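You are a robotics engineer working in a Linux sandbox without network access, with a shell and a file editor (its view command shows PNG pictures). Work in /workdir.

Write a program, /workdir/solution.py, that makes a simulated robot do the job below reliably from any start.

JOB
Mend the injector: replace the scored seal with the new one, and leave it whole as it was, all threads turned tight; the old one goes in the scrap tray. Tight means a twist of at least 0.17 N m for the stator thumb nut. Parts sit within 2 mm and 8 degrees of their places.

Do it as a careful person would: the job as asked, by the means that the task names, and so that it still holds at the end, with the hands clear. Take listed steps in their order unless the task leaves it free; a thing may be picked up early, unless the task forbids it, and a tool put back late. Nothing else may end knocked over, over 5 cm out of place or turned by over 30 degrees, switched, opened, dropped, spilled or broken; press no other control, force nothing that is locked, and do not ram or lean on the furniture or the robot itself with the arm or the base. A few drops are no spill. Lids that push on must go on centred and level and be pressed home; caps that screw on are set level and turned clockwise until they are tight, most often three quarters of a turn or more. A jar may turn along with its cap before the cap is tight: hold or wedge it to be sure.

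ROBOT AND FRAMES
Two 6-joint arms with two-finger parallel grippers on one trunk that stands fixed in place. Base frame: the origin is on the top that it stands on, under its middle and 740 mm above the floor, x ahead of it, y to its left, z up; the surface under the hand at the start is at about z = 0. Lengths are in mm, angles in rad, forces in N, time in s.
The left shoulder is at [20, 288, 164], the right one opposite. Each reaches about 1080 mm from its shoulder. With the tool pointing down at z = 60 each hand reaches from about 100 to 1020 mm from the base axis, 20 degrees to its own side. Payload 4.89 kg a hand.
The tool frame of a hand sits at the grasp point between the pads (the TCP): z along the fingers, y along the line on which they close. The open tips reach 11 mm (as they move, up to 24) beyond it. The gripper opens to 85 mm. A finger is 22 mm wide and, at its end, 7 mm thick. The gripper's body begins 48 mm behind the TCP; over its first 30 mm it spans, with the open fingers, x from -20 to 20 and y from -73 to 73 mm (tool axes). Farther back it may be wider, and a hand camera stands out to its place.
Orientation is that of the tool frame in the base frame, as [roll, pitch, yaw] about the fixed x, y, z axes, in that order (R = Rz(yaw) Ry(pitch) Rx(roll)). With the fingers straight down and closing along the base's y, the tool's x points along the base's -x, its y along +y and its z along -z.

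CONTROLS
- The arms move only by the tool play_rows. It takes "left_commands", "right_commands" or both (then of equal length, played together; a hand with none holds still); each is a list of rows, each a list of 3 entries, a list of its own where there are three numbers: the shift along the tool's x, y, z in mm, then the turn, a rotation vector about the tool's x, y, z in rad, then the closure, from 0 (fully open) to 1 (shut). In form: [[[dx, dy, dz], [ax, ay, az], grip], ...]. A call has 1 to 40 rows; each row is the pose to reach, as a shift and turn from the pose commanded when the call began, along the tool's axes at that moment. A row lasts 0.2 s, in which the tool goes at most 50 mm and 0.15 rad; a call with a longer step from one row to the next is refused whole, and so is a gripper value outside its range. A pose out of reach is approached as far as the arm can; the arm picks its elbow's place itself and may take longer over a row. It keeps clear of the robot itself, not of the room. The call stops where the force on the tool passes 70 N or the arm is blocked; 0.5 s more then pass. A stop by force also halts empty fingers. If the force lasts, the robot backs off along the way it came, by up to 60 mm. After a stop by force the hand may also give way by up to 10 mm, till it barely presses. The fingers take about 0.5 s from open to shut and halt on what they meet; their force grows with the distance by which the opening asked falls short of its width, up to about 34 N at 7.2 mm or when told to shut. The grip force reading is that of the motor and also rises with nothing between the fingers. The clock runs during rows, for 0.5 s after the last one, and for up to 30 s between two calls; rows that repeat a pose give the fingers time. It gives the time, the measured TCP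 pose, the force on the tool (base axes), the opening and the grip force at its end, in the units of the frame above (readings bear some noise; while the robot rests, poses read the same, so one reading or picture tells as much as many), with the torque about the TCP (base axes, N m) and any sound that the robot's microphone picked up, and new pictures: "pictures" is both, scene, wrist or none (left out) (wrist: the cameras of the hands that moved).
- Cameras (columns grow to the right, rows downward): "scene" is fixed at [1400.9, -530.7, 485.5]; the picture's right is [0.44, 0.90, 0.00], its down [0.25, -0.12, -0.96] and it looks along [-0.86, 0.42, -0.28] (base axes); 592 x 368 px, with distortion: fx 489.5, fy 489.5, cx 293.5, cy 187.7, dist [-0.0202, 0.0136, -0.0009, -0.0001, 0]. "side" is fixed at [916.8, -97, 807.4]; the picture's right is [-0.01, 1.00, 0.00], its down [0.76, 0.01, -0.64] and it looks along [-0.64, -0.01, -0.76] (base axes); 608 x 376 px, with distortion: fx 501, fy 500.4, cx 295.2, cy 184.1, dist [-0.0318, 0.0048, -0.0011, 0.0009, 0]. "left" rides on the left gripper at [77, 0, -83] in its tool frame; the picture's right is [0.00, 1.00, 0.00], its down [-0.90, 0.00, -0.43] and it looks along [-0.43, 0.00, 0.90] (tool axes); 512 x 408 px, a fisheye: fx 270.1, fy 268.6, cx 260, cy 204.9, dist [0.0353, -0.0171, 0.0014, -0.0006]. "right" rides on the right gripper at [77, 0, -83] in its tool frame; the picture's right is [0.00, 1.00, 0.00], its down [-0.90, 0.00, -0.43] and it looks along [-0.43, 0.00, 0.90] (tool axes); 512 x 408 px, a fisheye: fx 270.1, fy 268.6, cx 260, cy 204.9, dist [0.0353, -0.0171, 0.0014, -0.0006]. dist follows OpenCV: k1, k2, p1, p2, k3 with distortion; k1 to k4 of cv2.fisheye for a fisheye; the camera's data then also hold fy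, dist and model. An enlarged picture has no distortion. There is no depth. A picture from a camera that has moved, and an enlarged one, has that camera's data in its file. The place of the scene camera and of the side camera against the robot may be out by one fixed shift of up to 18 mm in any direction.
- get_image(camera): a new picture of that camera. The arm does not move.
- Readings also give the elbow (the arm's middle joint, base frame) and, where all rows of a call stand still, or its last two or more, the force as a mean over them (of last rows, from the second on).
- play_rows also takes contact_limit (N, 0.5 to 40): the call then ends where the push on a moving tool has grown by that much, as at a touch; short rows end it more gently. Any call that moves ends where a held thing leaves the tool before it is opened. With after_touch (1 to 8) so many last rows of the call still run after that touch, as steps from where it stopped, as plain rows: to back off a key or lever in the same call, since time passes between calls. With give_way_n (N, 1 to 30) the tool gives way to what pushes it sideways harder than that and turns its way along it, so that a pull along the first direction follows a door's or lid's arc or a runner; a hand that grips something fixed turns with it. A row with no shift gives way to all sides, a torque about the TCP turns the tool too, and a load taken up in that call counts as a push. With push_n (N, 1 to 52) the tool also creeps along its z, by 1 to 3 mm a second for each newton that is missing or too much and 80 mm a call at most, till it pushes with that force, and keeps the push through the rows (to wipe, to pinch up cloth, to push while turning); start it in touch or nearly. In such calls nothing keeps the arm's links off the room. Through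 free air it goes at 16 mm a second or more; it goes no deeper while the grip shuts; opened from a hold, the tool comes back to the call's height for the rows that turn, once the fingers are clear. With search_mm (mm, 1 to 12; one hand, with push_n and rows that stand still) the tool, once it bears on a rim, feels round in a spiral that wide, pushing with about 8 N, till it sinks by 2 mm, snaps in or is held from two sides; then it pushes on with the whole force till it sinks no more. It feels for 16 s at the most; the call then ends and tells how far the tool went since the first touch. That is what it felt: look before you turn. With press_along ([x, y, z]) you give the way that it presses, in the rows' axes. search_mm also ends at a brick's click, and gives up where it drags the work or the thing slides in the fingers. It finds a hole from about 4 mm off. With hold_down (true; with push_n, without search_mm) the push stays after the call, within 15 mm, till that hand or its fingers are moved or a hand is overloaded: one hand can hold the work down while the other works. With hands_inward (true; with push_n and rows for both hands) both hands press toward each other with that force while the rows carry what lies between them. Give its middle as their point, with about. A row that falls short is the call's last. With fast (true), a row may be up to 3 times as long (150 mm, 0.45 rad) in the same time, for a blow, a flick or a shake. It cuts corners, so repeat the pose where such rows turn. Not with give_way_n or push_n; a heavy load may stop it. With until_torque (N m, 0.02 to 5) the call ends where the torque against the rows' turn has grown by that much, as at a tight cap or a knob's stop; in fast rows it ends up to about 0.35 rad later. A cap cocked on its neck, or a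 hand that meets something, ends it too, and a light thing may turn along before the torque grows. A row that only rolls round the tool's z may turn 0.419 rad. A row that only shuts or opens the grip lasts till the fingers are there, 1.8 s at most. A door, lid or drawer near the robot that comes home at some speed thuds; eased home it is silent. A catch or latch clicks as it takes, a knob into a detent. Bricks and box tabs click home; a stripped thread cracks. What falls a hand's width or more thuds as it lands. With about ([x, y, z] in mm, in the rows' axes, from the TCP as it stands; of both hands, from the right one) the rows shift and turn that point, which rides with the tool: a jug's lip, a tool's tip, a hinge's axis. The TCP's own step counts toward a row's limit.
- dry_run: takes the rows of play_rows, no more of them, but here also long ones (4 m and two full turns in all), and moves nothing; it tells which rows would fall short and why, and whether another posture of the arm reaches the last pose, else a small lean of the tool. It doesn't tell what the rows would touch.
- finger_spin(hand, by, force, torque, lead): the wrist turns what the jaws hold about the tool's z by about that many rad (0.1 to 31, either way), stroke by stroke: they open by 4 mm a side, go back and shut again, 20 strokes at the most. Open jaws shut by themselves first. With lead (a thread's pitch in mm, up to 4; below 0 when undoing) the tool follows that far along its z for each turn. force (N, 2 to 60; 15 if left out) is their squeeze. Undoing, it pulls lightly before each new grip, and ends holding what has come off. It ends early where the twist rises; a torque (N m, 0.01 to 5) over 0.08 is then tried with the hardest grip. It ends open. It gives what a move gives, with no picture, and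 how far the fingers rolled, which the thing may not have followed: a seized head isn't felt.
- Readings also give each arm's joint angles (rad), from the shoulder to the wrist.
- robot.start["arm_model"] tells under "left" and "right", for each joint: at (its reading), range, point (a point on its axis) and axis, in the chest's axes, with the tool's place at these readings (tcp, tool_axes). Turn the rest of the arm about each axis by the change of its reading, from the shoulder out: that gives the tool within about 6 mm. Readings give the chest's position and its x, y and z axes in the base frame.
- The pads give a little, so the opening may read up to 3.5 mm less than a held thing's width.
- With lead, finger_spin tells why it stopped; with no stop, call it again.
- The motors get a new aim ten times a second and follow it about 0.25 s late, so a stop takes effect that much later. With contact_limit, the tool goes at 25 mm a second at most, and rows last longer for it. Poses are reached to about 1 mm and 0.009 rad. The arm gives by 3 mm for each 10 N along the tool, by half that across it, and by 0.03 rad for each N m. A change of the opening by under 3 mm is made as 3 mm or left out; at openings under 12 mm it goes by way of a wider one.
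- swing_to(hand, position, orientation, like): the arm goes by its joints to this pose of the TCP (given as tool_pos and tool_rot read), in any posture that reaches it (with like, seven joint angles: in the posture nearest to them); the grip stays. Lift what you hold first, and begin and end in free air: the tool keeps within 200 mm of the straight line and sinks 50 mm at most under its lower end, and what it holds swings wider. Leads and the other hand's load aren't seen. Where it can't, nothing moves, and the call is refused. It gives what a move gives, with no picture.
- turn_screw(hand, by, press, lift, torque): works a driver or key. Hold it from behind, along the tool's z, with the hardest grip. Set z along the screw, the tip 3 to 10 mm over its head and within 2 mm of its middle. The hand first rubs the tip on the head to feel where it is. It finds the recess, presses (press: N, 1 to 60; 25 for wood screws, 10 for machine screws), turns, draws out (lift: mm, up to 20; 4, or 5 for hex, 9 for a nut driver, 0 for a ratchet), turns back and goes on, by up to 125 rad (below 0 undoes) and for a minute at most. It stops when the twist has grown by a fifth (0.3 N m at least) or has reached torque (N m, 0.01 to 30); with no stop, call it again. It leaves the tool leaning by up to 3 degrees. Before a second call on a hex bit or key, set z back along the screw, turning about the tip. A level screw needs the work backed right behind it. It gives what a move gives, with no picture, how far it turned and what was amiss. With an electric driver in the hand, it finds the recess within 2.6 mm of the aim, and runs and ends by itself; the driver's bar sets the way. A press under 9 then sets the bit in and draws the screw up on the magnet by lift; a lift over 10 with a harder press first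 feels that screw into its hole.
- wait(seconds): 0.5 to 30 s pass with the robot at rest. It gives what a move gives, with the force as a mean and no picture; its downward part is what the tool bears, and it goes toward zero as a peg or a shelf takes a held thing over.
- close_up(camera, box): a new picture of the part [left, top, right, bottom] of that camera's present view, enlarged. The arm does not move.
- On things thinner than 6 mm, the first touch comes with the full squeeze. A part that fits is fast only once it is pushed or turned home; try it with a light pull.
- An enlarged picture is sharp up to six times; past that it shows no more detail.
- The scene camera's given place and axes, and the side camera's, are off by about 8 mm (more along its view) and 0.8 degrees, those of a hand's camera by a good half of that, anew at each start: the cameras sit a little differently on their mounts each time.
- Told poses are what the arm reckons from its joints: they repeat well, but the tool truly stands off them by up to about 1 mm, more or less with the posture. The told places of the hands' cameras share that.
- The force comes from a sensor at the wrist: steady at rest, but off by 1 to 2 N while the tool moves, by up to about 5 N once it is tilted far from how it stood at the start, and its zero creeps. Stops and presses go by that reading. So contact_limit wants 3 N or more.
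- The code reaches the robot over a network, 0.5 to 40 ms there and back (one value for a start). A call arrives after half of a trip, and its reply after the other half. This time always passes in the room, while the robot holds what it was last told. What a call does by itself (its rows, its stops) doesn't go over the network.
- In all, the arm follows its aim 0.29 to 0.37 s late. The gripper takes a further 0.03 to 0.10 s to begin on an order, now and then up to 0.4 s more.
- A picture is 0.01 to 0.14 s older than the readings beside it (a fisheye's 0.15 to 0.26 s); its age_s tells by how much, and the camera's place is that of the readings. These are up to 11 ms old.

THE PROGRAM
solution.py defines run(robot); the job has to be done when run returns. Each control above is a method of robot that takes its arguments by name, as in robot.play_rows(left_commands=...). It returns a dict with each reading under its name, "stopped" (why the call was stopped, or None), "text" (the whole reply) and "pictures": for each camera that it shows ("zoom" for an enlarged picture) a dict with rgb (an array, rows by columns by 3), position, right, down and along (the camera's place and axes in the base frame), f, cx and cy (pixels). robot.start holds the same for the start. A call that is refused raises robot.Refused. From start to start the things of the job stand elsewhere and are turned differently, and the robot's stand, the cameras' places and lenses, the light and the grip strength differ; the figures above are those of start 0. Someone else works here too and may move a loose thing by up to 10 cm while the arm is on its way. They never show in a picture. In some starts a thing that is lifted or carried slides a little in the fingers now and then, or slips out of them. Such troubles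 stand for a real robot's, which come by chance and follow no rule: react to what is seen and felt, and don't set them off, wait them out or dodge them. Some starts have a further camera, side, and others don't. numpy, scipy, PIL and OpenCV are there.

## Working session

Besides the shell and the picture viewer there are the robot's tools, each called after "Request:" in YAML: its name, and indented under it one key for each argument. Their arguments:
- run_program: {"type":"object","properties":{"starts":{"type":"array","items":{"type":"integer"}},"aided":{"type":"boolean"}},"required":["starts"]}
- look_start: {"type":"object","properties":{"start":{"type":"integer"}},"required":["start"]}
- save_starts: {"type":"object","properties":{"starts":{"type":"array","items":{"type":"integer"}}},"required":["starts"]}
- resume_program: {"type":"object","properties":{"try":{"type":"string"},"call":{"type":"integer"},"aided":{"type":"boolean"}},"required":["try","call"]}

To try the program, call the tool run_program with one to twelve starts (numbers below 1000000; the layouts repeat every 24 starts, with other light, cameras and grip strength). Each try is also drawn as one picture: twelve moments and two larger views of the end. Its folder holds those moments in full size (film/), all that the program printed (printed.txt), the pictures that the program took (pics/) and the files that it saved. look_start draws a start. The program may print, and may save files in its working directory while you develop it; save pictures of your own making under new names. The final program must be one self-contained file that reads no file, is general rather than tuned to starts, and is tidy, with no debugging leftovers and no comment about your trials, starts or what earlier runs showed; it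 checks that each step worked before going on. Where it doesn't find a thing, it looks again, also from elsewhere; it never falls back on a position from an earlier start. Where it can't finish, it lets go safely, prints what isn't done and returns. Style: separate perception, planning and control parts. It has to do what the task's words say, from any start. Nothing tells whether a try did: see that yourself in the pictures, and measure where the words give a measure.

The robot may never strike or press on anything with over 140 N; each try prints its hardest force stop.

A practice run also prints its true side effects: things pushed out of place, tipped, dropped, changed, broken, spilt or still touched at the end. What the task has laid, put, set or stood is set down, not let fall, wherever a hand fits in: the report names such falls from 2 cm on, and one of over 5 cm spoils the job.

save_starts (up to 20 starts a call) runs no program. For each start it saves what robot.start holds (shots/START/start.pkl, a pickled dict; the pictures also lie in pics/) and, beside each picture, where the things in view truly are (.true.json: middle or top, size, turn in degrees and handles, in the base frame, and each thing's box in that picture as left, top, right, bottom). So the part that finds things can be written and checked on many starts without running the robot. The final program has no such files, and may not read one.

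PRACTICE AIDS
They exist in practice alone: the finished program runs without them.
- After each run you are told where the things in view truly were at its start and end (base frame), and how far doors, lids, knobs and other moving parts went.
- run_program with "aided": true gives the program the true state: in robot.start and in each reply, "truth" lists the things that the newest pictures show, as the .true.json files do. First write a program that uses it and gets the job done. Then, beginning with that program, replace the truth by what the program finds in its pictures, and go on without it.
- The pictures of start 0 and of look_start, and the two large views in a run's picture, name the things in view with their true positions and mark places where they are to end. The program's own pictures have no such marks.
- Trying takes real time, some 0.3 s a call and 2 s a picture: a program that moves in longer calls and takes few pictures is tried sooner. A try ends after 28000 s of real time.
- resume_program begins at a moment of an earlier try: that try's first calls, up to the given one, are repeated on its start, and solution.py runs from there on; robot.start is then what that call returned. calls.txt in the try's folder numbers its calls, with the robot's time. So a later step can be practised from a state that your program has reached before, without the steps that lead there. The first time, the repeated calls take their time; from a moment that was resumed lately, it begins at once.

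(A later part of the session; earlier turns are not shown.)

```bash
cd /workdir; mkdir -p tools view; cat > tools/summ.py <<'E'
import pickle,json,glob,sys
import numpy as np
for i in sorted(int(p.split('/')[1]) for p in glob.glob('shots/*')):
    s=pickle.load(open(f'shots/{i}/start.pkl','rb'))
    th={}
    vis={}
    for f in glob.glob(f'shots/{i}/pics/*.true.json'):
        for t in json.load(open(f))['things']:
            c=t.get('centre',t.get('top'))
            th[(t['name'],tuple(c))]=t
            vis.setdefault((t['name'],tuple(c)),[]).append(f.split('_')[-1][:2])
    print('==',i,list(s['pictures']),s['left_tool_pos'],s['right_tool_pos'],s['chest position'],s['left_tool_rot'],s['right_tool_rot'])
    for k in sorted(th):
        t=th[k]
        if k[0] in('scrap',):continue
        print('   ',k[0],k[1],t['size'],t['yaw'],t.get('foot_top_z'),vis[k])
E
python3 tools/summ.py
```

```text
== 0 ['scene', 'right', 'left', 'side'] [659.2, 99.7, 295.2] [451.3, -333.2, 361.0] [0.0, -0.0, 164.1] [-3.14, 0.002, -3.14] [-3.14, 0.002, -3.14]
    injector body (317.0, -105.0, 49.0) [144.0, 116.0, 98.0] 142.0 [0.0, 98.0] ['si', 'sc', 'ri', 'le']
    leaflet (242.0, -275.0, 133.0) [420.0, 193.0, 265.0] 131.0 [0.0, 265.0] ['si', 'sc', 'ri', 'le']
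    new seal (217.0, 36.0, 4.0) [32.0, 32.0, 9.0] 21.0 [0.0, 9.0] ['si', 'sc', 'ri', 'le']
    scrap tray (497.0, -231.0, 13.0) [130.0, 100.0, 26.0] 142.0 [0.0, 26.0] ['si', 'sc', 'ri', 'le']
    stator thumb nut (299.0, -128.0, 99.0) [24.0, 24.0, 30.0] 142.0 [84.0, 114.0] ['si', 'sc', 'ri', 'le']
    stator thumb nut (306.0, -77.0, 99.0) [24.0, 24.0, 30.0] 142.0 [84.0, 114.0] ['si', 'sc', 'ri', 'le']
    stator thumb nut (347.0, -109.0, 99.0) [24.0, 24.0, 30.0] 142.0 [84.0, 114.0] ['si', 'sc', 'ri', 'le']
    valve stator (317.0, -105.0, 81.0) [78.0, 78.0, 38.0] 142.0 [62.0, 100.0] ['si', 'sc', 'ri', 'le']
== 1 ['scene', 'right', 'left', 'side'] [571.2, 381.3, 364.3] [466.7, -87.7, 372.1] [0.1, 0.0, 163.9] [-3.14, 0.0, -3.14] [3.142, 0.0, 3.142]
    new seal (46.0, 156.0, 4.0) [32.0, 32.0, 9.0] 132.0 [0.0, 9.0] ['si', 'sc', 'ri', 'le']
    stator thumb nut (89.0, 40.0, 99.0) [24.0, 24.0, 30.0] 98.0 [84.0, 114.0] ['si', 'sc', 'ri', 'le']
    stator thumb nut (130.0, 72.0, 99.0) [24.0, 24.0, 30.0] 98.0 [84.0, 114.0] ['si', 'sc', 'ri', 'le']
    stator thumb nut (138.0, 21.0, 99.0) [24.0, 24.0, 30.0] 98.0 [84.0, 114.0] ['si', 'sc', 'ri', 'le']
    valve stator (119.0, 44.0, 81.0) [78.0, 78.0, 38.0] 98.0 [62.0, 100.0] ['si', 'sc', 'ri', 'le']
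== 2 ['scene', 'right', 'left', 'side'] [556.4, -68.3, 312.6] [400.2, -475.2, 368.6] [0.0, -0.0, 164.1] [3.141, 0.0, -3.142] [-3.141, -0.002, -3.14]
    amber bottle (549.0, 281.0, 50.0) [50.0, 50.0, 100.0] -98.0 [0.0, 100.0] ['si', 'sc', 'ri', 'le']
    leaflet (397.0, -215.0, 133.0) [420.0, 193.0, 265.0] -83.0 [0.0, 265.0] ['si', 'sc', 'ri', 'le']
    lint free wipes box (568.0, -569.0, 35.0) [160.0, 100.0, 70.0] -82.0 [0.0, 70.0] ['si', 'sc', 'ri', 'le']
    new seal (156.0, -247.0, 4.0) [32.0, 32.0, 9.0] 120.0 [0.0, 9.0] ['si', 'sc', 'ri', 'le']
    stator thumb nut (153.0, -102.0, 99.0) [24.0, 24.0, 30.0] -89.0 [84.0, 114.0] ['si', 'sc', 'ri', 'le']
    stator thumb nut (154.0, -154.0, 99.0) [24.0, 24.0, 30.0] -89.0 [84.0, 114.0] ['si', 'sc', 'ri', 'le']
    stator thumb nut (198.0, -127.0, 99.0) [24.0, 24.0, 30.0] -89.0 [84.0, 114.0] ['si', 'sc', 'ri', 'le']
    valve stator (168.0, -128.0, 81.0) [78.0, 78.0, 38.0] -89.0 [62.0, 100.0] ['si', 'sc', 'ri', 'le']
== 3 ['scene', 'right', 'left', 'side'] [581.8, 134.1, 291.0] [451.0, -333.0, 396.5] [-0.1, -0.2, 164.1] [-3.141, 0.0, 3.14] [3.142, 0.002, 3.14]
    leaflet (506.0, 39.0, 133.0) [420.0, 193.0, 265.0] -43.0 [0.0, 265.0] ['si', 'sc', 'ri', 'le']
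    new seal (275.0, -210.0, 4.0) [32.0, 32.0, 9.0] -161.0 [0.0, 9.0] ['si', 'sc', 'ri', 'le']
    stator thumb nut (150.0, -30.0, 99.0) [24.0, 24.0, 30.0] -58.0 [84.0, 114.0] ['si', 'sc', 'ri', 'le']
    stator thumb nut (178.0, -74.0, 99.0) [24.0, 24.0, 30.0] -58.0 [84.0, 114.0] ['si', 'sc', 'ri', 'le']
    stator thumb nut (202.0, -28.0, 99.0) [24.0, 24.0, 30.0] -58.0 [84.0, 114.0] ['si', 'sc', 'ri', 'le']
    valve stator (177.0, -44.0, 81.0) [78.0, 78.0, 38.0] -58.0 [62.0, 100.0] ['si', 'sc', 'ri', 'le']
== 4 ['scene', 'right', 'left', 'side'] [475.0, 623.9, 362.4] [386.4, 39.8, 322.0] [0.1, 0.1, 164.1] [3.142, -0.002, 3.14] [3.141, 0.0, 3.141]
    injector body (85.0, 135.0, 49.0) [144.0, 116.0, 98.0] 96.0 [0.0, 98.0] ['si', 'sc', 'ri', 'le']
    new seal (178.0, 211.0, 4.0) [32.0, 32.0, 9.0] -123.0 [0.0, 9.0] ['si', 'sc', 'ri', 'le']
    scrap tray (118.0, -82.0, 13.0) [130.0, 100.0, 26.0] 96.0 [0.0, 26.0] ['si', 'sc', 'ri', 'le']
    stator thumb nut (55.0, 132.0, 99.0) [24.0, 24.0, 30.0] 96.0 [84.0, 114.0] ['si', 'sc', 'ri', 'le']
    stator thumb nut (97.0, 163.0, 99.0) [24.0, 24.0, 30.0] 96.0 [84.0, 114.0] ['si', 'sc', 'ri', 'le']
    stator thumb nut (103.0, 111.0, 99.0) [24.0, 24.0, 30.0] 96.0 [84.0, 114.0] ['si', 'sc', 'ri', 'le']
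    valve stator (85.0, 135.0, 81.0) [78.0, 78.0, 38.0] 96.0 [62.0, 100.0] ['si', 'sc', 'ri', 'le']
== 5 ['scene', 'right', 'left', 'side'] [553.8, 89.0, 361.6] [325.9, -211.1, 299.1] [0.1, 0.1, 163.9] [-3.142, 0.0, -3.141] [3.14, -0.001, -3.14]
    injector body (339.0, -60.0, 49.0) [144.0, 116.0, 98.0] 123.0 [0.0, 98.0] ['si', 'sc', 'ri', 'le']
    leaflet (151.0, -244.0, 133.0) [420.0, 193.0, 265.0] 127.0 [0.0, 265.0] ['si', 'sc', 'ri', 'le']
    new seal (375.0, 110.0, 4.0) [32.0, 32.0, 9.0] -176.0 [0.0, 9.0] ['si', 'sc', 'ri', 'le']
    scrap tray (468.0, -238.0, 13.0) [130.0, 100.0, 26.0] 123.0 [0.0, 26.0] ['si', 'sc', 'ri', 'le']
    stator thumb nut (314.0, -76.0, 99.0) [24.0, 24.0, 30.0] 123.0 [84.0, 114.0] ['si', 'sc', 'ri', 'le']
    stator thumb nut (337.0, -30.0, 99.0) [24.0, 24.0, 30.0] 123.0 [84.0, 114.0] ['si', 'sc', 'ri', 'le']
    stator thumb nut (366.0, -73.0, 99.0) [24.0, 24.0, 30.0] 123.0 [84.0, 114.0] ['si', 'sc', 'ri', 'le']
    valve stator (339.0, -60.0, 81.0) [78.0, 78.0, 38.0] 123.0 [62.0, 100.0] ['si', 'sc', 'ri', 'le']
== 6 ['scene', 'right', 'left', 'side'] [559.2, -45.9, 330.1] [508.7, -546.3, 309.5] [-0.0, 0.1, 164.0] [-3.141, 0.0, 3.142] [3.142, 0.002, 3.141]
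    new seal (146.0, 50.0, 4.0) [32.0, 32.0, 9.0] 63.0 [0.0, 9.0] ['si', 'sc', 'ri', 'le']
    stator thumb nut (102.0, -101.0, 99.0) [24.0, 24.0, 30.0] 134.0 [84.0, 114.0] ['si', 'sc', 'ri', 'le']
    stator thumb nut (117.0, -51.0, 99.0) [24.0, 24.0, 30.0] 134.0 [84.0, 114.0] ['si', 'sc', 'ri', 'le']
    stator thumb nut (153.0, -89.0, 99.0) [24.0, 24.0, 30.0] 134.0 [84.0, 114.0] ['si', 'sc', 'ri', 'le']
    valve stator (124.0, -80.0, 81.0) [78.0, 78.0, 38.0] 134.0 [62.0, 100.0] ['si', 'sc', 'ri', 'le']
== 7 ['scene', 'right', 'left', 'side'] [307.8, 236.9, 300.0] [653.3, -282.0, 300.7] [0.0, -0.1, 163.9] [-3.142, 0.0, 3.14] [-3.141, 0.0, -3.141]
    injector body (317.0, 94.0, 49.0) [144.0, 116.0, 98.0] 34.0 [0.0, 98.0] ['si', 'sc', 'ri', 'le']
    leaflet (279.0, 345.0, 133.0) [420.0, 193.0, 265.0] 42.0 [0.0, 265.0] ['si', 'sc', 'ri', 'le']
    new seal (507.0, 19.0, 4.0) [32.0, 32.0, 9.0] 104.0 [0.0, 9.0] ['si', 'sc', 'ri', 'le']
    scrap tray (141.0, -38.0, 13.0) [130.0, 100.0, 26.0] 34.0 [0.0, 26.0] ['si', 'sc', 'ri', 'le']
    stator thumb nut (300.0, 119.0, 99.0) [24.0, 24.0, 30.0] 34.0 [84.0, 114.0] ['si', 'sc', 'ri', 'le']
    stator thumb nut (304.0, 67.0, 99.0) [24.0, 24.0, 30.0] 34.0 [84.0, 114.0] ['si', 'sc', 'ri', 'le']
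    stator thumb nut (347.0, 97.0, 99.0) [24.0, 24.0, 30.0] 34.0 [84.0, 114.0] ['si', 'sc', 'ri', 'le']
    valve stator (317.0, 94.0, 81.0) [78.0, 78.0, 38.0] 34.0 [62.0, 100.0] ['si', 'sc', 'ri', 'le']
== 8 ['scene', 'right', 'left', 'side'] [473.6, -34.6, 396.5] [451.9, -445.3, 294.4] [-0.1, -0.0, 164.1] [3.14, 0.002, 3.14] [-3.141, 0.0, 3.142]
    injector body (268.0, -105.0, 49.0) [144.0, 116.0, 98.0] -80.0 [0.0, 98.0] ['si', 'sc', 'ri', 'le']
    leaflet (576.0, -173.0, 133.0) [420.0, 193.0, 265.0] -89.0 [0.0, 265.0] ['si', 'sc', 'ri', 'le']
    lint free wipes box (727.0, -484.0, 35.0) [160.0, 100.0, 70.0] -73.0 [0.0, 70.0] ['si', 'sc', 'ri', 'le']
    new seal (187.0, -298.0, 4.0) [32.0, 32.0, 9.0] -11.0 [0.0, 9.0] ['si', 'sc', 'ri', 'le']
    stator thumb nut (249.0, -82.0, 99.0) [24.0, 24.0, 30.0] -80.0 [84.0, 114.0] ['si', 'sc', 'ri', 'le']
    stator thumb nut (258.0, -133.0, 99.0) [24.0, 24.0, 30.0] -80.0 [84.0, 114.0] ['si', 'sc', 'ri', 'le']
    stator thumb nut (298.0, -100.0, 99.0) [24.0, 24.0, 30.0] -80.0 [84.0, 114.0] ['si', 'sc', 'ri', 'le']
    valve stator (268.0, -105.0, 81.0) [78.0, 78.0, 38.0] -80.0 [62.0, 100.0] ['si', 'sc', 'ri', 'le']
== 9 ['scene', 'right', 'left', 'side'] [362.4, 473.9, 322.5] [385.2, 49.8, 354.5] [0.0, -0.0, 164.0] [3.14, 0.002, 3.142] [-3.142, 0.0, -3.141]
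    injector body (198.0, 124.0, 49.0) [144.0, 116.0, 98.0] -121.0 [0.0, 98.0] ['si', 'sc', 'ri', 'le']
    leaflet (419.0, 103.0, 133.0) [420.0, 193.0, 265.0] -116.0 [0.0, 265.0] ['si', 'sc', 'ri', 'le']
    new seal (54.0, -96.0, 4.0) [32.0, 32.0, 9.0] -16.0 [0.0, 9.0] ['si', 'sc', 'ri', 'le']
    scrap tray (303.0, 318.0, 13.0) [130.0, 100.0, 26.0] -121.0 [0.0, 26.0] ['si', 'sc', 'ri', 'le']
    stator thumb nut (172.0, 110.0, 99.0) [24.0, 24.0, 30.0] -121.0 [84.0, 114.0] ['si', 'sc', 'ri', 'le']
    stator thumb nut (199.0, 154.0, 99.0) [24.0, 24.0, 30.0] -121.0 [84.0, 114.0] ['si', 'sc', 'ri', 'le']
    stator thumb nut (224.0, 109.0, 99.0) [24.0, 24.0, 30.0] -121.0 [84.0, 114.0] ['si', 'sc', 'ri', 'le']
    valve stator (198.0, 124.0, 81.0) [78.0, 78.0, 38.0] -121.0 [62.0, 100.0] ['si', 'sc', 'ri', 'le']
== 10 ['scene', 'right', 'left', 'side'] [516.2, 413.8, 359.4] [561.5, -3.7, 310.8] [-0.0, 0.1, 163.8] [3.141, 0.0, -3.141] [3.141, 0.0, -3.142]
    new seal (97.0, 236.0, 4.0) [32.0, 32.0, 9.0] 91.0 [0.0, 9.0] ['si', 'sc', 'ri', 'le']
    stator thumb nut (113.0, 52.0, 99.0) [24.0, 24.0, 30.0] 90.0 [84.0, 114.0] ['si', 'sc', 'ri', 'le']
    stator thumb nut (158.0, 26.0, 99.0) [24.0, 24.0, 30.0] 90.0 [84.0, 114.0] ['si', 'sc', 'ri', 'le']
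    stator thumb nut (158.0, 78.0, 99.0) [24.0, 24.0, 30.0] 90.0 [84.0, 114.0] ['si', 'sc', 'ri', 'le']
    valve stator (143.0, 52.0, 81.0) [78.0, 78.0, 38.0] 90.0 [62.0, 100.0] ['si', 'sc', 'ri', 'le']
== 11 ['scene', 'right', 'left', 'side'] [491.0, 623.0, 351.6] [387.3, 32.6, 378.5] [0.1, 0.1, 164.2] [3.142, 0.0, -3.141] [-3.142, 0.0, 3.142]
    injector body (174.0, 180.0, 49.0) [144.0, 116.0, 98.0] -124.0 [0.0, 98.0] ['si', 'sc', 'ri', 'le']
    leaflet (443.0, 125.0, 133.0) [420.0, 193.0, 265.0] -114.0 [0.0, 265.0] ['si', 'sc', 'ri', 'le']
    new seal (145.0, 48.0, 4.0) [32.0, 32.0, 9.0] 121.0 [0.0, 9.0] ['si', 'sc', 'ri', 'le']
    stator thumb nut (147.0, 167.0, 99.0) [24.0, 24.0, 30.0] -124.0 [84.0, 114.0] ['si', 'sc', 'ri', 'le']
    stator thumb nut (176.0, 209.0, 99.0) [24.0, 24.0, 30.0] -124.0 [84.0, 114.0] ['si', 'sc', 'ri', 'le']
    stator thumb nut (199.0, 163.0, 99.0) [24.0, 24.0, 30.0] -124.0 [84.0, 114.0] ['si', 'sc', 'ri', 'le']
    valve stator (174.0, 180.0, 81.0) [78.0, 78.0, 38.0] -124.0 [62.0, 100.0] ['si', 'sc', 'ri', 'le']
== 12 ['scene', 'right', 'left', 'side'] [433.8, 630.5, 387.3] [653.4, -282.1, 271.8] [-0.0, 0.0, 163.9] [3.142, 0.0, -3.14] [3.142, 0.0, -3.141]
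    new seal (52.0, 154.0, 4.0) [32.0, 32.0, 9.0] 98.0 [0.0, 9.0] ['si', 'sc', 'ri', 'le']
    stator thumb nut (162.0, 158.0, 99.0) [24.0, 24.0, 30.0] -127.0 [84.0, 114.0] ['si', 'sc', 'ri', 'le']
    stator thumb nut (193.0, 200.0, 99.0) [24.0, 24.0, 30.0] -127.0 [84.0, 114.0] ['si', 'sc', 'ri', 'le']
    stator thumb nut (213.0, 152.0, 99.0) [24.0, 24.0, 30.0] -127.0 [84.0, 114.0] ['si', 'sc', 'ri', 'le']
    valve stator (189.0, 170.0, 81.0) [78.0, 78.0, 38.0] -127.0 [62.0, 100.0] ['si', 'sc', 'ri', 'le']
== 13 ['scene', 'right', 'left', 'side'] [465.3, 314.0, 269.2] [653.1, -281.9, 272.1] [-0.2, -0.1, 164.1] [-3.141, 0.0, -3.142] [-3.141, 0.0, -3.142]
    new seal (75.0, 120.0, 4.0) [32.0, 32.0, 9.0] -106.0 [0.0, 9.0] ['si', 'sc', 'ri', 'le']
    stator thumb nut (131.0, 67.0, 99.0) [24.0, 24.0, 30.0] 56.0 [84.0, 114.0] ['si', 'sc', 'ri', 'le']
    stator thumb nut (154.0, 20.0, 99.0) [24.0, 24.0, 30.0] 56.0 [84.0, 114.0] ['si', 'sc', 'ri', 'le']
    stator thumb nut (183.0, 63.0, 99.0) [24.0, 24.0, 30.0] 56.0 [84.0, 114.0] ['si', 'sc', 'ri', 'le']
    valve stator (156.0, 50.0, 81.0) [78.0, 78.0, 38.0] 56.0 [62.0, 100.0] ['si', 'sc', 'ri', 'le']
== 14 ['scene', 'right', 'left', 'side'] [385.2, -47.6, 376.5] [452.1, -550.0, 318.8] [-0.0, -0.1, 164.1] [-3.141, -0.002, -3.141] [3.141, 0.0, 3.141]
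    chemical jar (501.0, -894.0, 43.0) [52.0, 52.0, 85.0] 6.0 [0.0, 85.0] ['si', 'sc', 'ri', 'le']
    injector body (265.0, -145.0, 49.0) [144.0, 116.0, 98.0] -91.0 [0.0, 98.0] ['si', 'sc', 'ri', 'le']
    leaflet (548.0, -273.0, 133.0) [420.0, 193.0, 265.0] -98.0 [0.0, 265.0] ['si', 'sc', 'ri', 'le']
    lint free wipes box (646.0, -602.0, 35.0) [160.0, 100.0, 70.0] -84.0 [0.0, 70.0] ['si', 'sc', 'ri', 'le']
    new seal (234.0, -304.0, 4.0) [32.0, 32.0, 9.0] -135.0 [0.0, 9.0] ['si', 'sc', 'ri', 'le']
    scrap tray (259.0, 76.0, 13.0) [130.0, 100.0, 26.0] -91.0 [0.0, 26.0] ['si', 'sc', 'ri', 'le']
    stator thumb nut (250.0, -170.0, 99.0) [24.0, 24.0, 30.0] -91.0 [84.0, 114.0] ['si', 'sc', 'ri', 'le']
    stator thumb nut (251.0, -118.0, 99.0) [24.0, 24.0, 30.0] -91.0 [84.0, 114.0] ['si', 'sc', 'ri', 'le']
    stator thumb nut (295.0, -145.0, 99.0) [24.0, 24.0, 30.0] -91.0 [84.0, 114.0] ['si', 'sc', 'ri', 'le']
    valve stator (265.0, -145.0, 81.0) [78.0, 78.0, 38.0] -91.0 [62.0, 100.0] ['si', 'sc', 'ri', 'le']
== 15 ['scene', 'right', 'left', 'side'] [454.6, 437.5, 313.0] [388.6, 1.4, 379.1] [-0.2, 0.1, 163.9] [-3.14, -0.002, 3.141] [3.142, 0.0, 3.14]
    injector body (138.0, 63.0, 49.0) [144.0, 116.0, 98.0] 86.0 [0.0, 98.0] ['si', 'sc', 'ri', 'le']
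    new seal (171.0, 306.0, 4.0) [32.0, 32.0, 9.0] -156.0 [0.0, 9.0] ['si', 'sc', 'ri', 'le']
    stator thumb nut (108.0, 65.0, 99.0) [24.0, 24.0, 30.0] 86.0 [84.0, 114.0] ['si', 'sc', 'ri', 'le']
    stator thumb nut (151.0, 36.0, 99.0) [24.0, 24.0, 30.0] 86.0 [84.0, 114.0] ['si', 'sc', 'ri', 'le']
    stator thumb nut (155.0, 88.0, 99.0) [24.0, 24.0, 30.0] 86.0 [84.0, 114.0] ['si', 'sc', 'ri', 'le']
    valve stator (138.0, 63.0, 81.0) [78.0, 78.0, 38.0] 86.0 [62.0, 100.0] ['si', 'sc', 'ri', 'le']
== 16 ['scene', 'right', 'left', 'side'] [513.0, 347.4, 291.4] [468.1, -79.9, 363.1] [-0.1, -0.2, 163.8] [-3.141, 0.0, -3.141] [3.142, 0.0, 3.141]
    new seal (97.0, 190.0, 4.0) [32.0, 32.0, 9.0] -131.0 [0.0, 9.0] ['si', 'sc', 'ri', 'le']
    stator thumb nut (106.0, 45.0, 99.0) [24.0, 24.0, 30.0] 89.0 [84.0, 114.0] ['si', 'sc', 'ri', 'le']
    stator thumb nut (151.0, 19.0, 99.0) [24.0, 24.0, 30.0] 89.0 [84.0, 114.0] ['si', 'sc', 'ri', 'le']
    stator thumb nut (152.0, 71.0, 99.0) [24.0, 24.0, 30.0] 89.0 [84.0, 114.0] ['si', 'sc', 'ri', 'le']
    valve stator (136.0, 45.0, 81.0) [78.0, 78.0, 38.0] 89.0 [62.0, 100.0] ['si', 'sc', 'ri', 'le']
== 17 ['scene', 'right', 'left', 'side'] [387.4, -34.8, 356.7] [488.7, -539.2, 293.5] [-0.2, -0.1, 163.9] [-3.142, 0.0, 3.141] [3.14, -0.002, 3.14]
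    injector body (245.0, -137.0, 49.0) [144.0, 116.0, 98.0] -58.0 [0.0, 98.0] ['si', 'sc', 'ri', 'le']
    leaflet (551.0, -17.0, 133.0) [420.0, 193.0, 265.0] -68.0 [0.0, 265.0] ['si', 'sc', 'ri', 'le']
    new seal (359.0, -243.0, 4.0) [32.0, 32.0, 9.0] 135.0 [0.0, 9.0] ['si', 'sc', 'ri', 'le']
    scrap tray (119.0, 44.0, 13.0) [130.0, 100.0, 26.0] -58.0 [0.0, 26.0] ['si', 'sc', 'ri', 'le']
    stator thumb nut (219.0, -123.0, 99.0) [24.0, 24.0, 30.0] -58.0 [84.0, 114.0] ['si', 'sc', 'ri', 'le']
    stator thumb nut (246.0, -167.0, 99.0) [24.0, 24.0, 30.0] -58.0 [84.0, 114.0] ['si', 'sc', 'ri', 'le']
    stator thumb nut (271.0, -121.0, 99.0) [24.0, 24.0, 30.0] -58.0 [84.0, 114.0] ['si', 'sc', 'ri', 'le']
    valve stator (245.0, -137.0, 81.0) [78.0, 78.0, 38.0] -58.0 [62.0, 100.0] ['si', 'sc', 'ri', 'le']
== 18 ['scene', 'right', 'left', 'side'] [580.9, 270.0, 361.4] [525.9, -194.6, 312.1] [-0.0, 0.0, 163.9] [-3.141, 0.0, -3.141] [-3.141, 0.0, -3.141]
    new seal (210.0, 168.0, 4.0) [32.0, 32.0, 9.0] 124.0 [0.0, 9.0] ['si', 'sc', 'ri', 'le']
    stator thumb nut (126.0, 25.0, 99.0) [24.0, 24.0, 30.0] 80.0 [84.0, 114.0] ['si', 'sc', 'ri', 'le']
    stator thumb nut (166.0, -8.0, 99.0) [24.0, 24.0, 30.0] 80.0 [84.0, 114.0] ['si', 'sc', 'ri', 'le']
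    stator thumb nut (175.0, 43.0, 99.0) [24.0, 24.0, 30.0] 80.0 [84.0, 114.0] ['si', 'sc', 'ri', 'le']
    valve stator (156.0, 20.0, 81.0) [78.0, 78.0, 38.0] 80.0 [62.0, 100.0] ['si', 'sc', 'ri', 'le']
== 19 ['scene', 'right', 'left', 'side'] [430.3, 484.4, 307.8] [467.2, 84.3, 343.2] [0.1, 0.1, 164.0] [3.142, 0.002, 3.14] [-3.142, 0.0, 3.141]
    amber bottle (709.0, 308.0, 50.0) [50.0, 50.0, 100.0] -132.0 [0.0, 100.0] ['si', 'sc', 'ri', 'le']
    leaflet (445.0, 89.0, 133.0) [420.0, 193.0, 265.0] -137.0 [0.0, 265.0] ['si', 'sc', 'ri', 'le']
    new seal (8.0, 194.0, 4.0) [32.0, 32.0, 9.0] 31.0 [0.0, 9.0] ['si', 'sc', 'ri', 'le']
    scrap tray (275.0, 374.0, 13.0) [130.0, 100.0, 26.0] -123.0 [0.0, 26.0] ['si', 'sc', 'ri', 'le']
    stator thumb nut (137.0, 170.0, 99.0) [24.0, 24.0, 30.0] -123.0 [84.0, 114.0] ['si', 'sc', 'ri', 'le']
    stator thumb nut (165.0, 214.0, 99.0) [24.0, 24.0, 30.0] -123.0 [84.0, 114.0] ['si', 'sc', 'ri', 'le']
    stator thumb nut (189.0, 168.0, 99.0) [24.0, 24.0, 30.0] -123.0 [84.0, 114.0] ['si', 'sc', 'ri', 'le']
    valve stator (164.0, 184.0, 81.0) [78.0, 78.0, 38.0] -123.0 [62.0, 100.0] ['si', 'sc', 'ri', 'le']
== 20 ['scene', 'right', 'left', 'side'] [556.0, 74.6, 338.3] [441.9, -434.8, 339.1] [-0.1, -0.0, 164.0] [-3.141, -0.002, 3.141] [3.141, 0.002, 3.142]
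    amber bottle (624.0, 316.0, 50.0) [50.0, 50.0, 100.0] -93.0 [0.0, 100.0] ['si', 'sc', 'ri', 'le']
    leaflet (617.0, 7.0, 133.0) [420.0, 193.0, 265.0] -88.0 [0.0, 265.0] ['si', 'sc', 'ri', 'le']
    lint free wipes box (714.0, -529.0, 35.0) [160.0, 100.0, 70.0] -77.0 [0.0, 70.0] ['si', 'sc', 'ri', 'le']
    new seal (397.0, -155.0, 4.0) [32.0, 32.0, 9.0] -135.0 [0.0, 9.0] ['si', 'sc', 'ri', 'le']
    stator thumb nut (261.0, -98.0, 99.0) [24.0, 24.0, 30.0] -84.0 [84.0, 114.0] ['si', 'sc', 'ri', 'le']
    stator thumb nut (267.0, -150.0, 99.0) [24.0, 24.0, 30.0] -84.0 [84.0, 114.0] ['si', 'sc', 'ri', 'le']
    stator thumb nut (309.0, -119.0, 99.0) [24.0, 24.0, 30.0] -84.0 [84.0, 114.0] ['si', 'sc', 'ri', 'le']
    valve stator (279.0, -123.0, 81.0) [78.0, 78.0, 38.0] -84.0 [62.0, 100.0] ['si', 'sc', 'ri', 'le']
== 21 ['scene', 'right', 'left', 'side'] [560.1, -34.2, 342.1] [411.5, -454.3, 345.9] [0.1, -0.2, 164.0] [-3.14, 0.002, -3.14] [3.141, 0.001, -3.138]
    injector body (267.0, -130.0, 49.0) [144.0, 116.0, 98.0] -85.0 [0.0, 98.0] ['si', 'sc', 'ri', 'le']
    leaflet (547.0, -219.0, 133.0) [420.0, 193.0, 265.0] -99.0 [0.0, 265.0] ['si', 'sc', 'ri', 'le']
    lint free wipes box (696.0, -542.0, 35.0) [160.0, 100.0, 70.0] -78.0 [0.0, 70.0] ['si', 'sc', 'ri', 'le']
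    new seal (260.0, -291.0, 4.0) [32.0, 32.0, 9.0] 0.0 [0.0, 9.0] ['si', 'sc', 'ri', 'le']
    stator thumb nut (249.0, -105.0, 99.0) [24.0, 24.0, 30.0] -85.0 [84.0, 114.0] ['si', 'sc', 'ri', 'le']
    stator thumb nut (254.0, -157.0, 99.0) [24.0, 24.0, 30.0] -85.0 [84.0, 114.0] ['si', 'sc', 'ri', 'le']
    stator thumb nut (296.0, -127.0, 99.0) [24.0, 24.0, 30.0] -85.0 [84.0, 114.0] ['si', 'sc', 'ri', 'le']
    valve stator (267.0, -130.0, 81.0) [78.0, 78.0, 38.0] -85.0 [62.0, 100.0] ['si', 'sc', 'ri', 'le']
== 22 ['scene', 'right', 'left', 'side'] [503.9, 245.7, 359.1] [539.5, -154.3, 312.9] [0.1, 0.0, 164.0] [-3.14, 0.0, 3.14] [-3.142, -0.001, -3.141]
    new seal (47.0, 171.0, 4.0) [32.0, 32.0, 9.0] -163.0 [0.0, 9.0] ['si', 'sc', 'ri', 'le']
    stator thumb nut (107.0, 10.0, 99.0) [24.0, 24.0, 30.0] 103.0 [84.0, 114.0] ['si', 'sc', 'ri', 'le']
    stator thumb nut (146.0, 45.0, 99.0) [24.0, 24.0, 30.0] 103.0 [84.0, 114.0] ['si', 'sc', 'ri', 'le']
    stator thumb nut (157.0, -5.0, 99.0) [24.0, 24.0, 30.0] 103.0 [84.0, 114.0] ['si', 'sc', 'ri', 'le']
    valve stator (137.0, 17.0, 81.0) [78.0, 78.0, 38.0] 103.0 [62.0, 100.0] ['si', 'sc', 'ri', 'le']
== 23 ['scene', 'right', 'left', 'side'] [561.3, -4.5, 302.0] [521.6, -580.3, 365.3] [-0.0, 0.1, 164.0] [-3.141, 0.0, 3.141] [3.141, 0.0, -3.14]
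    chemical jar (822.0, -630.0, 43.0) [52.0, 52.0, 85.0] 38.0 [0.0, 85.0] ['si', 'sc', 'ri', 'le']
    leaflet (409.0, -58.0, 133.0) [420.0, 193.0, 265.0] -63.0 [0.0, 265.0] ['si', 'sc', 'ri', 'le']
    new seal (81.0, -124.0, 4.0) [32.0, 32.0, 9.0] -112.0 [0.0, 9.0] ['si', 'sc', 'ri', 'le']
    stator thumb nut (195.0, -109.0, 99.0) [24.0, 24.0, 30.0] -59.0 [84.0, 114.0] ['si', 'sc', 'ri', 'le']
    stator thumb nut (222.0, -154.0, 99.0) [24.0, 24.0, 30.0] -59.0 [84.0, 114.0] ['si', 'sc', 'ri', 'le']
    stator thumb nut (247.0, -108.0, 99.0) [24.0, 24.0, 30.0] -59.0 [84.0, 114.0] ['si', 'sc', 'ri', 'le']
    valve stator (221.0, -124.0, 81.0) [78.0, 78.0, 38.0] -59.0 [62.0, 100.0] ['si', 'sc', 'ri', 'le']
```

```bash
cd /workdir; cat > tools/mont.py <<'E'
import cv2,sys,numpy as np
def mont(files,cols,out,scale=1.0,labels=None):
    ims=[]
    for i,f in enumerate(files):
        im=cv2.imread(f) if isinstance(f,str) else f
        if im is None: im=np.zeros((100,100,3),np.uint8)
        im=cv2.resize(im,None,fx=scale,fy=scale,interpolation=cv2.INTER_AREA if scale<1 else cv2.INTER_CUBIC)
        lab=labels[i] if labels else (f[-28:] if isinstance(f,str) else str(i))
        cv2.putText(im,lab,(3,12),0,0.4,(0,255,255),1)
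        ims.append(im)
    H=max(i.shape[0] for i in ims);W=max(i.shape[1] for i in ims)
    rows=(len(ims)+cols-1)//cols
    M=np.zeros((rows*H,cols*W,3),np.uint8)
    for i,im in enumerate(ims):
        r,c=divmod(i,cols);M[r*H:r*H+im.shape[0],c*W:c*W+im.shape[1]]=im
    cv2.imwrite(out,M)
if __name__=='__main__':
    mont(sys.argv[4:],int(sys.argv[2]),sys.argv[1],float(sys.argv[3]))
E
python3 tools/mont.py view/a.jpg 3 1 $(for i in $(seq 0 11); do echo shots/$i/pics/000_scene.png; done)
python3 tools/mont.py view/b.jpg 3 1 $(for i in $(seq 12 23); do echo shots/$i/pics/000_scene.png; done)
```

```text
(no output)
```

View /workdir/view/a.jpg

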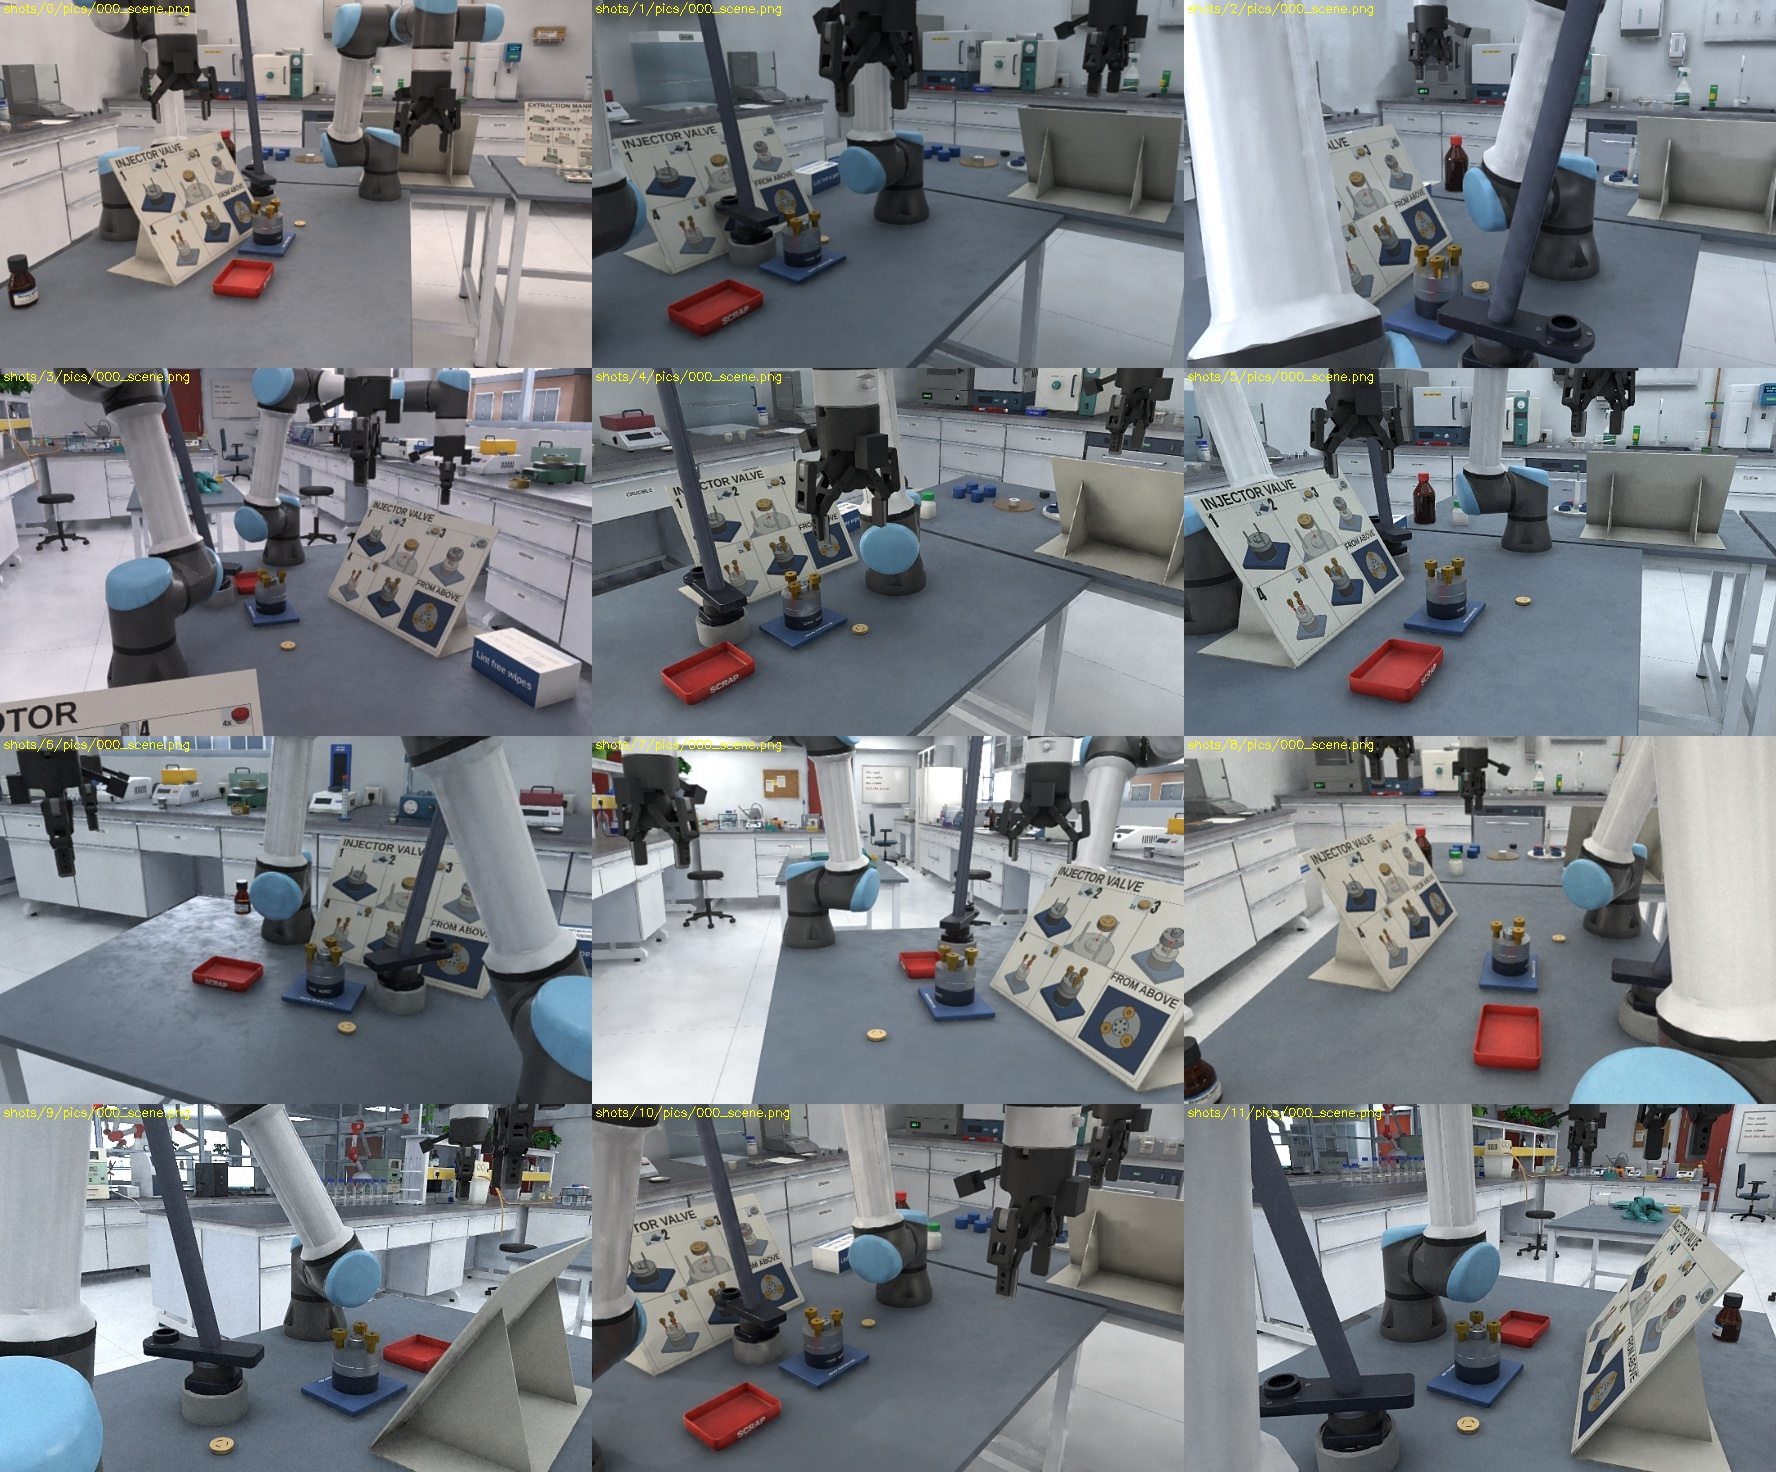

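View /workdir/view/b.jpg

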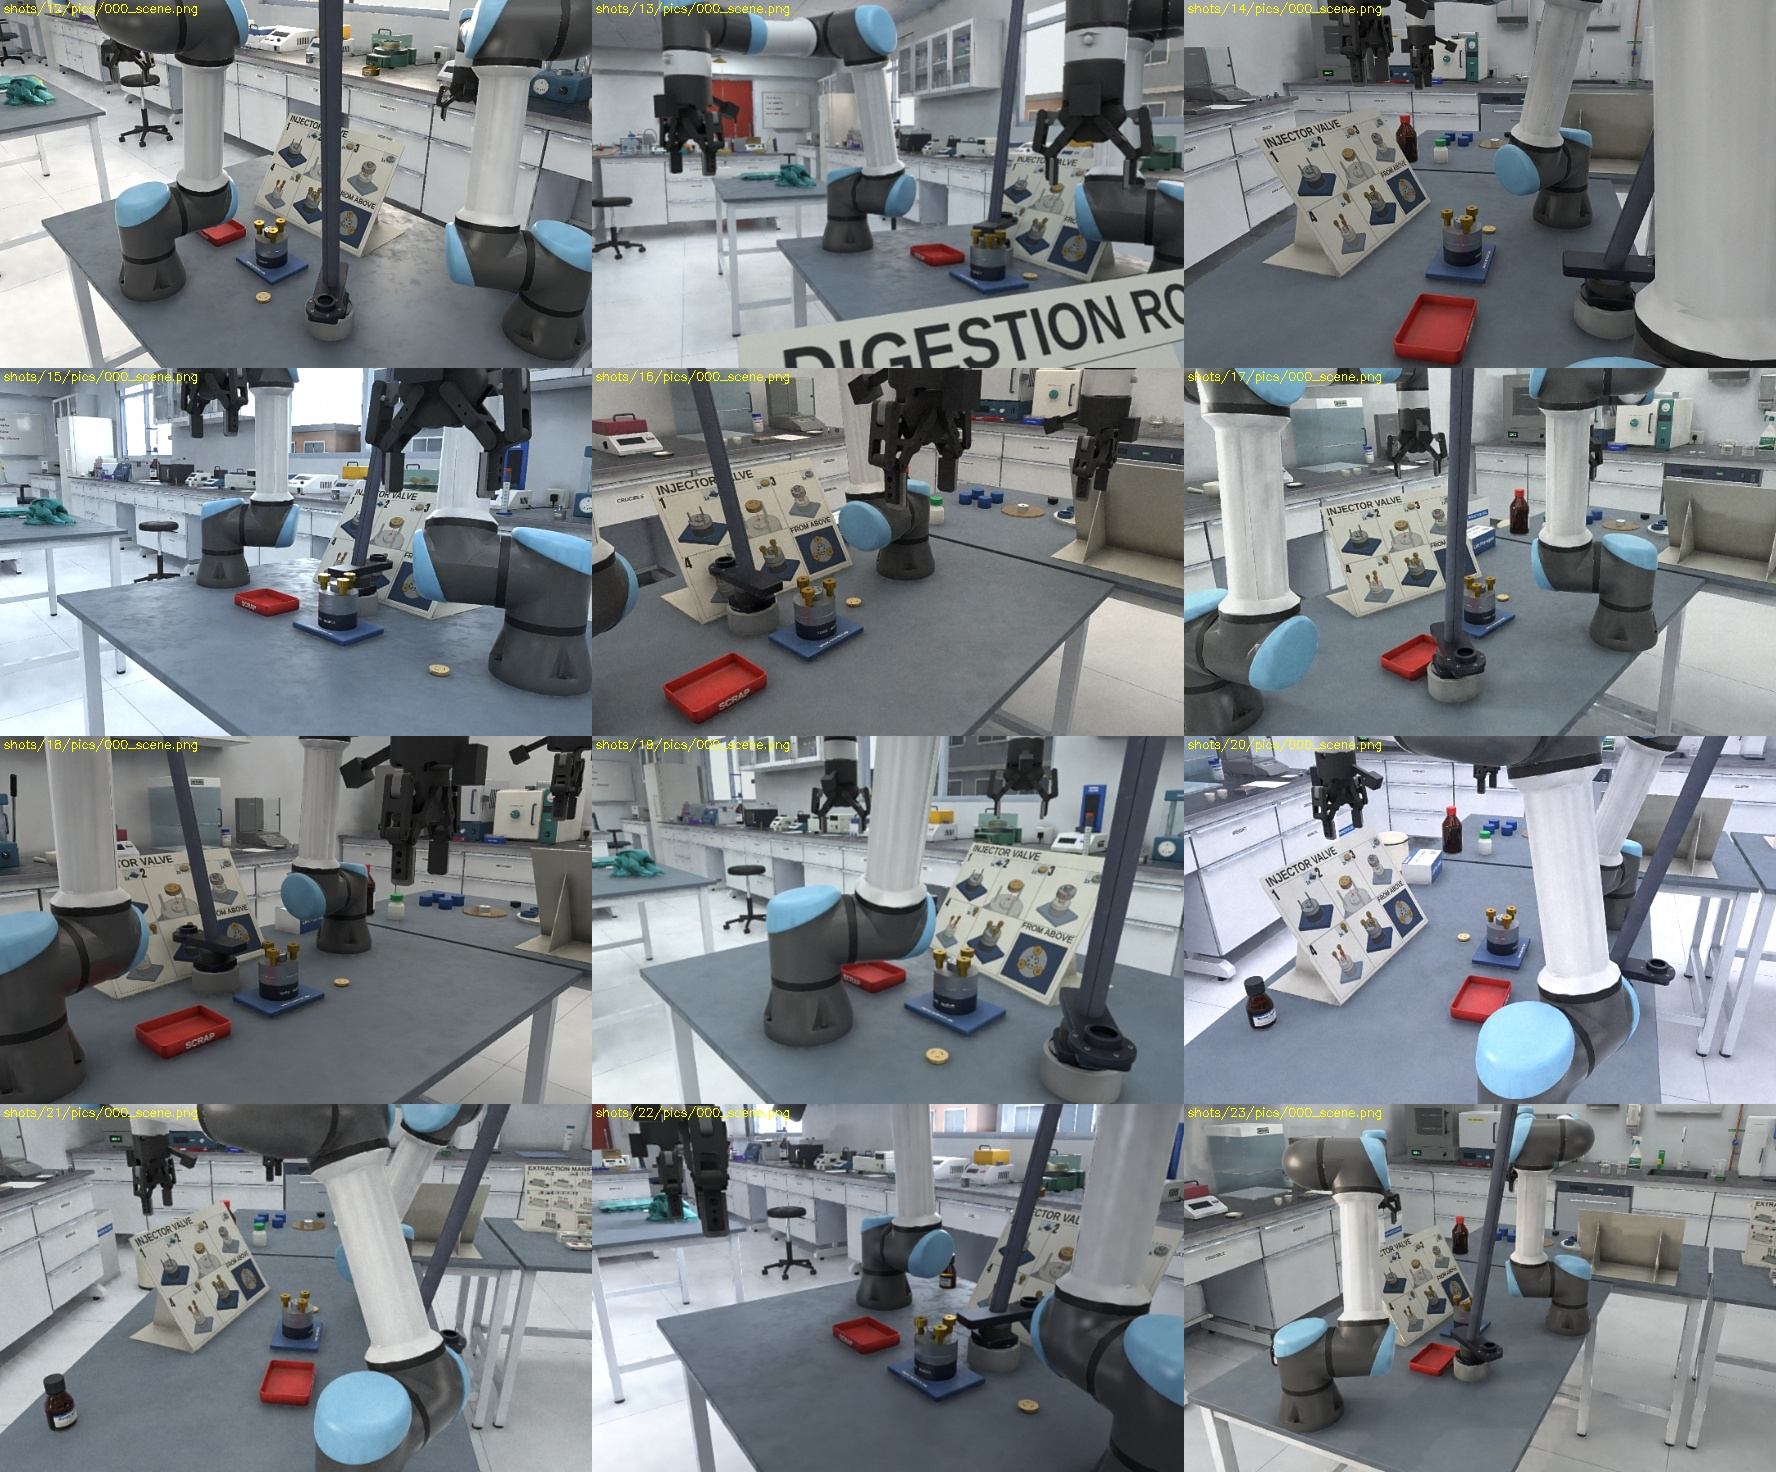

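```bash
cd /workdir; python3 tools/mont.py view/a.jpg 3 1 $(for i in $(seq 0 11); do echo shots/$i/pics/000_side.png; done)
python3 tools/mont.py view/b.jpg 3 1 $(for i in $(seq 12 23); do echo shots/$i/pics/000_side.png; done)
```

```text
(no output)
```

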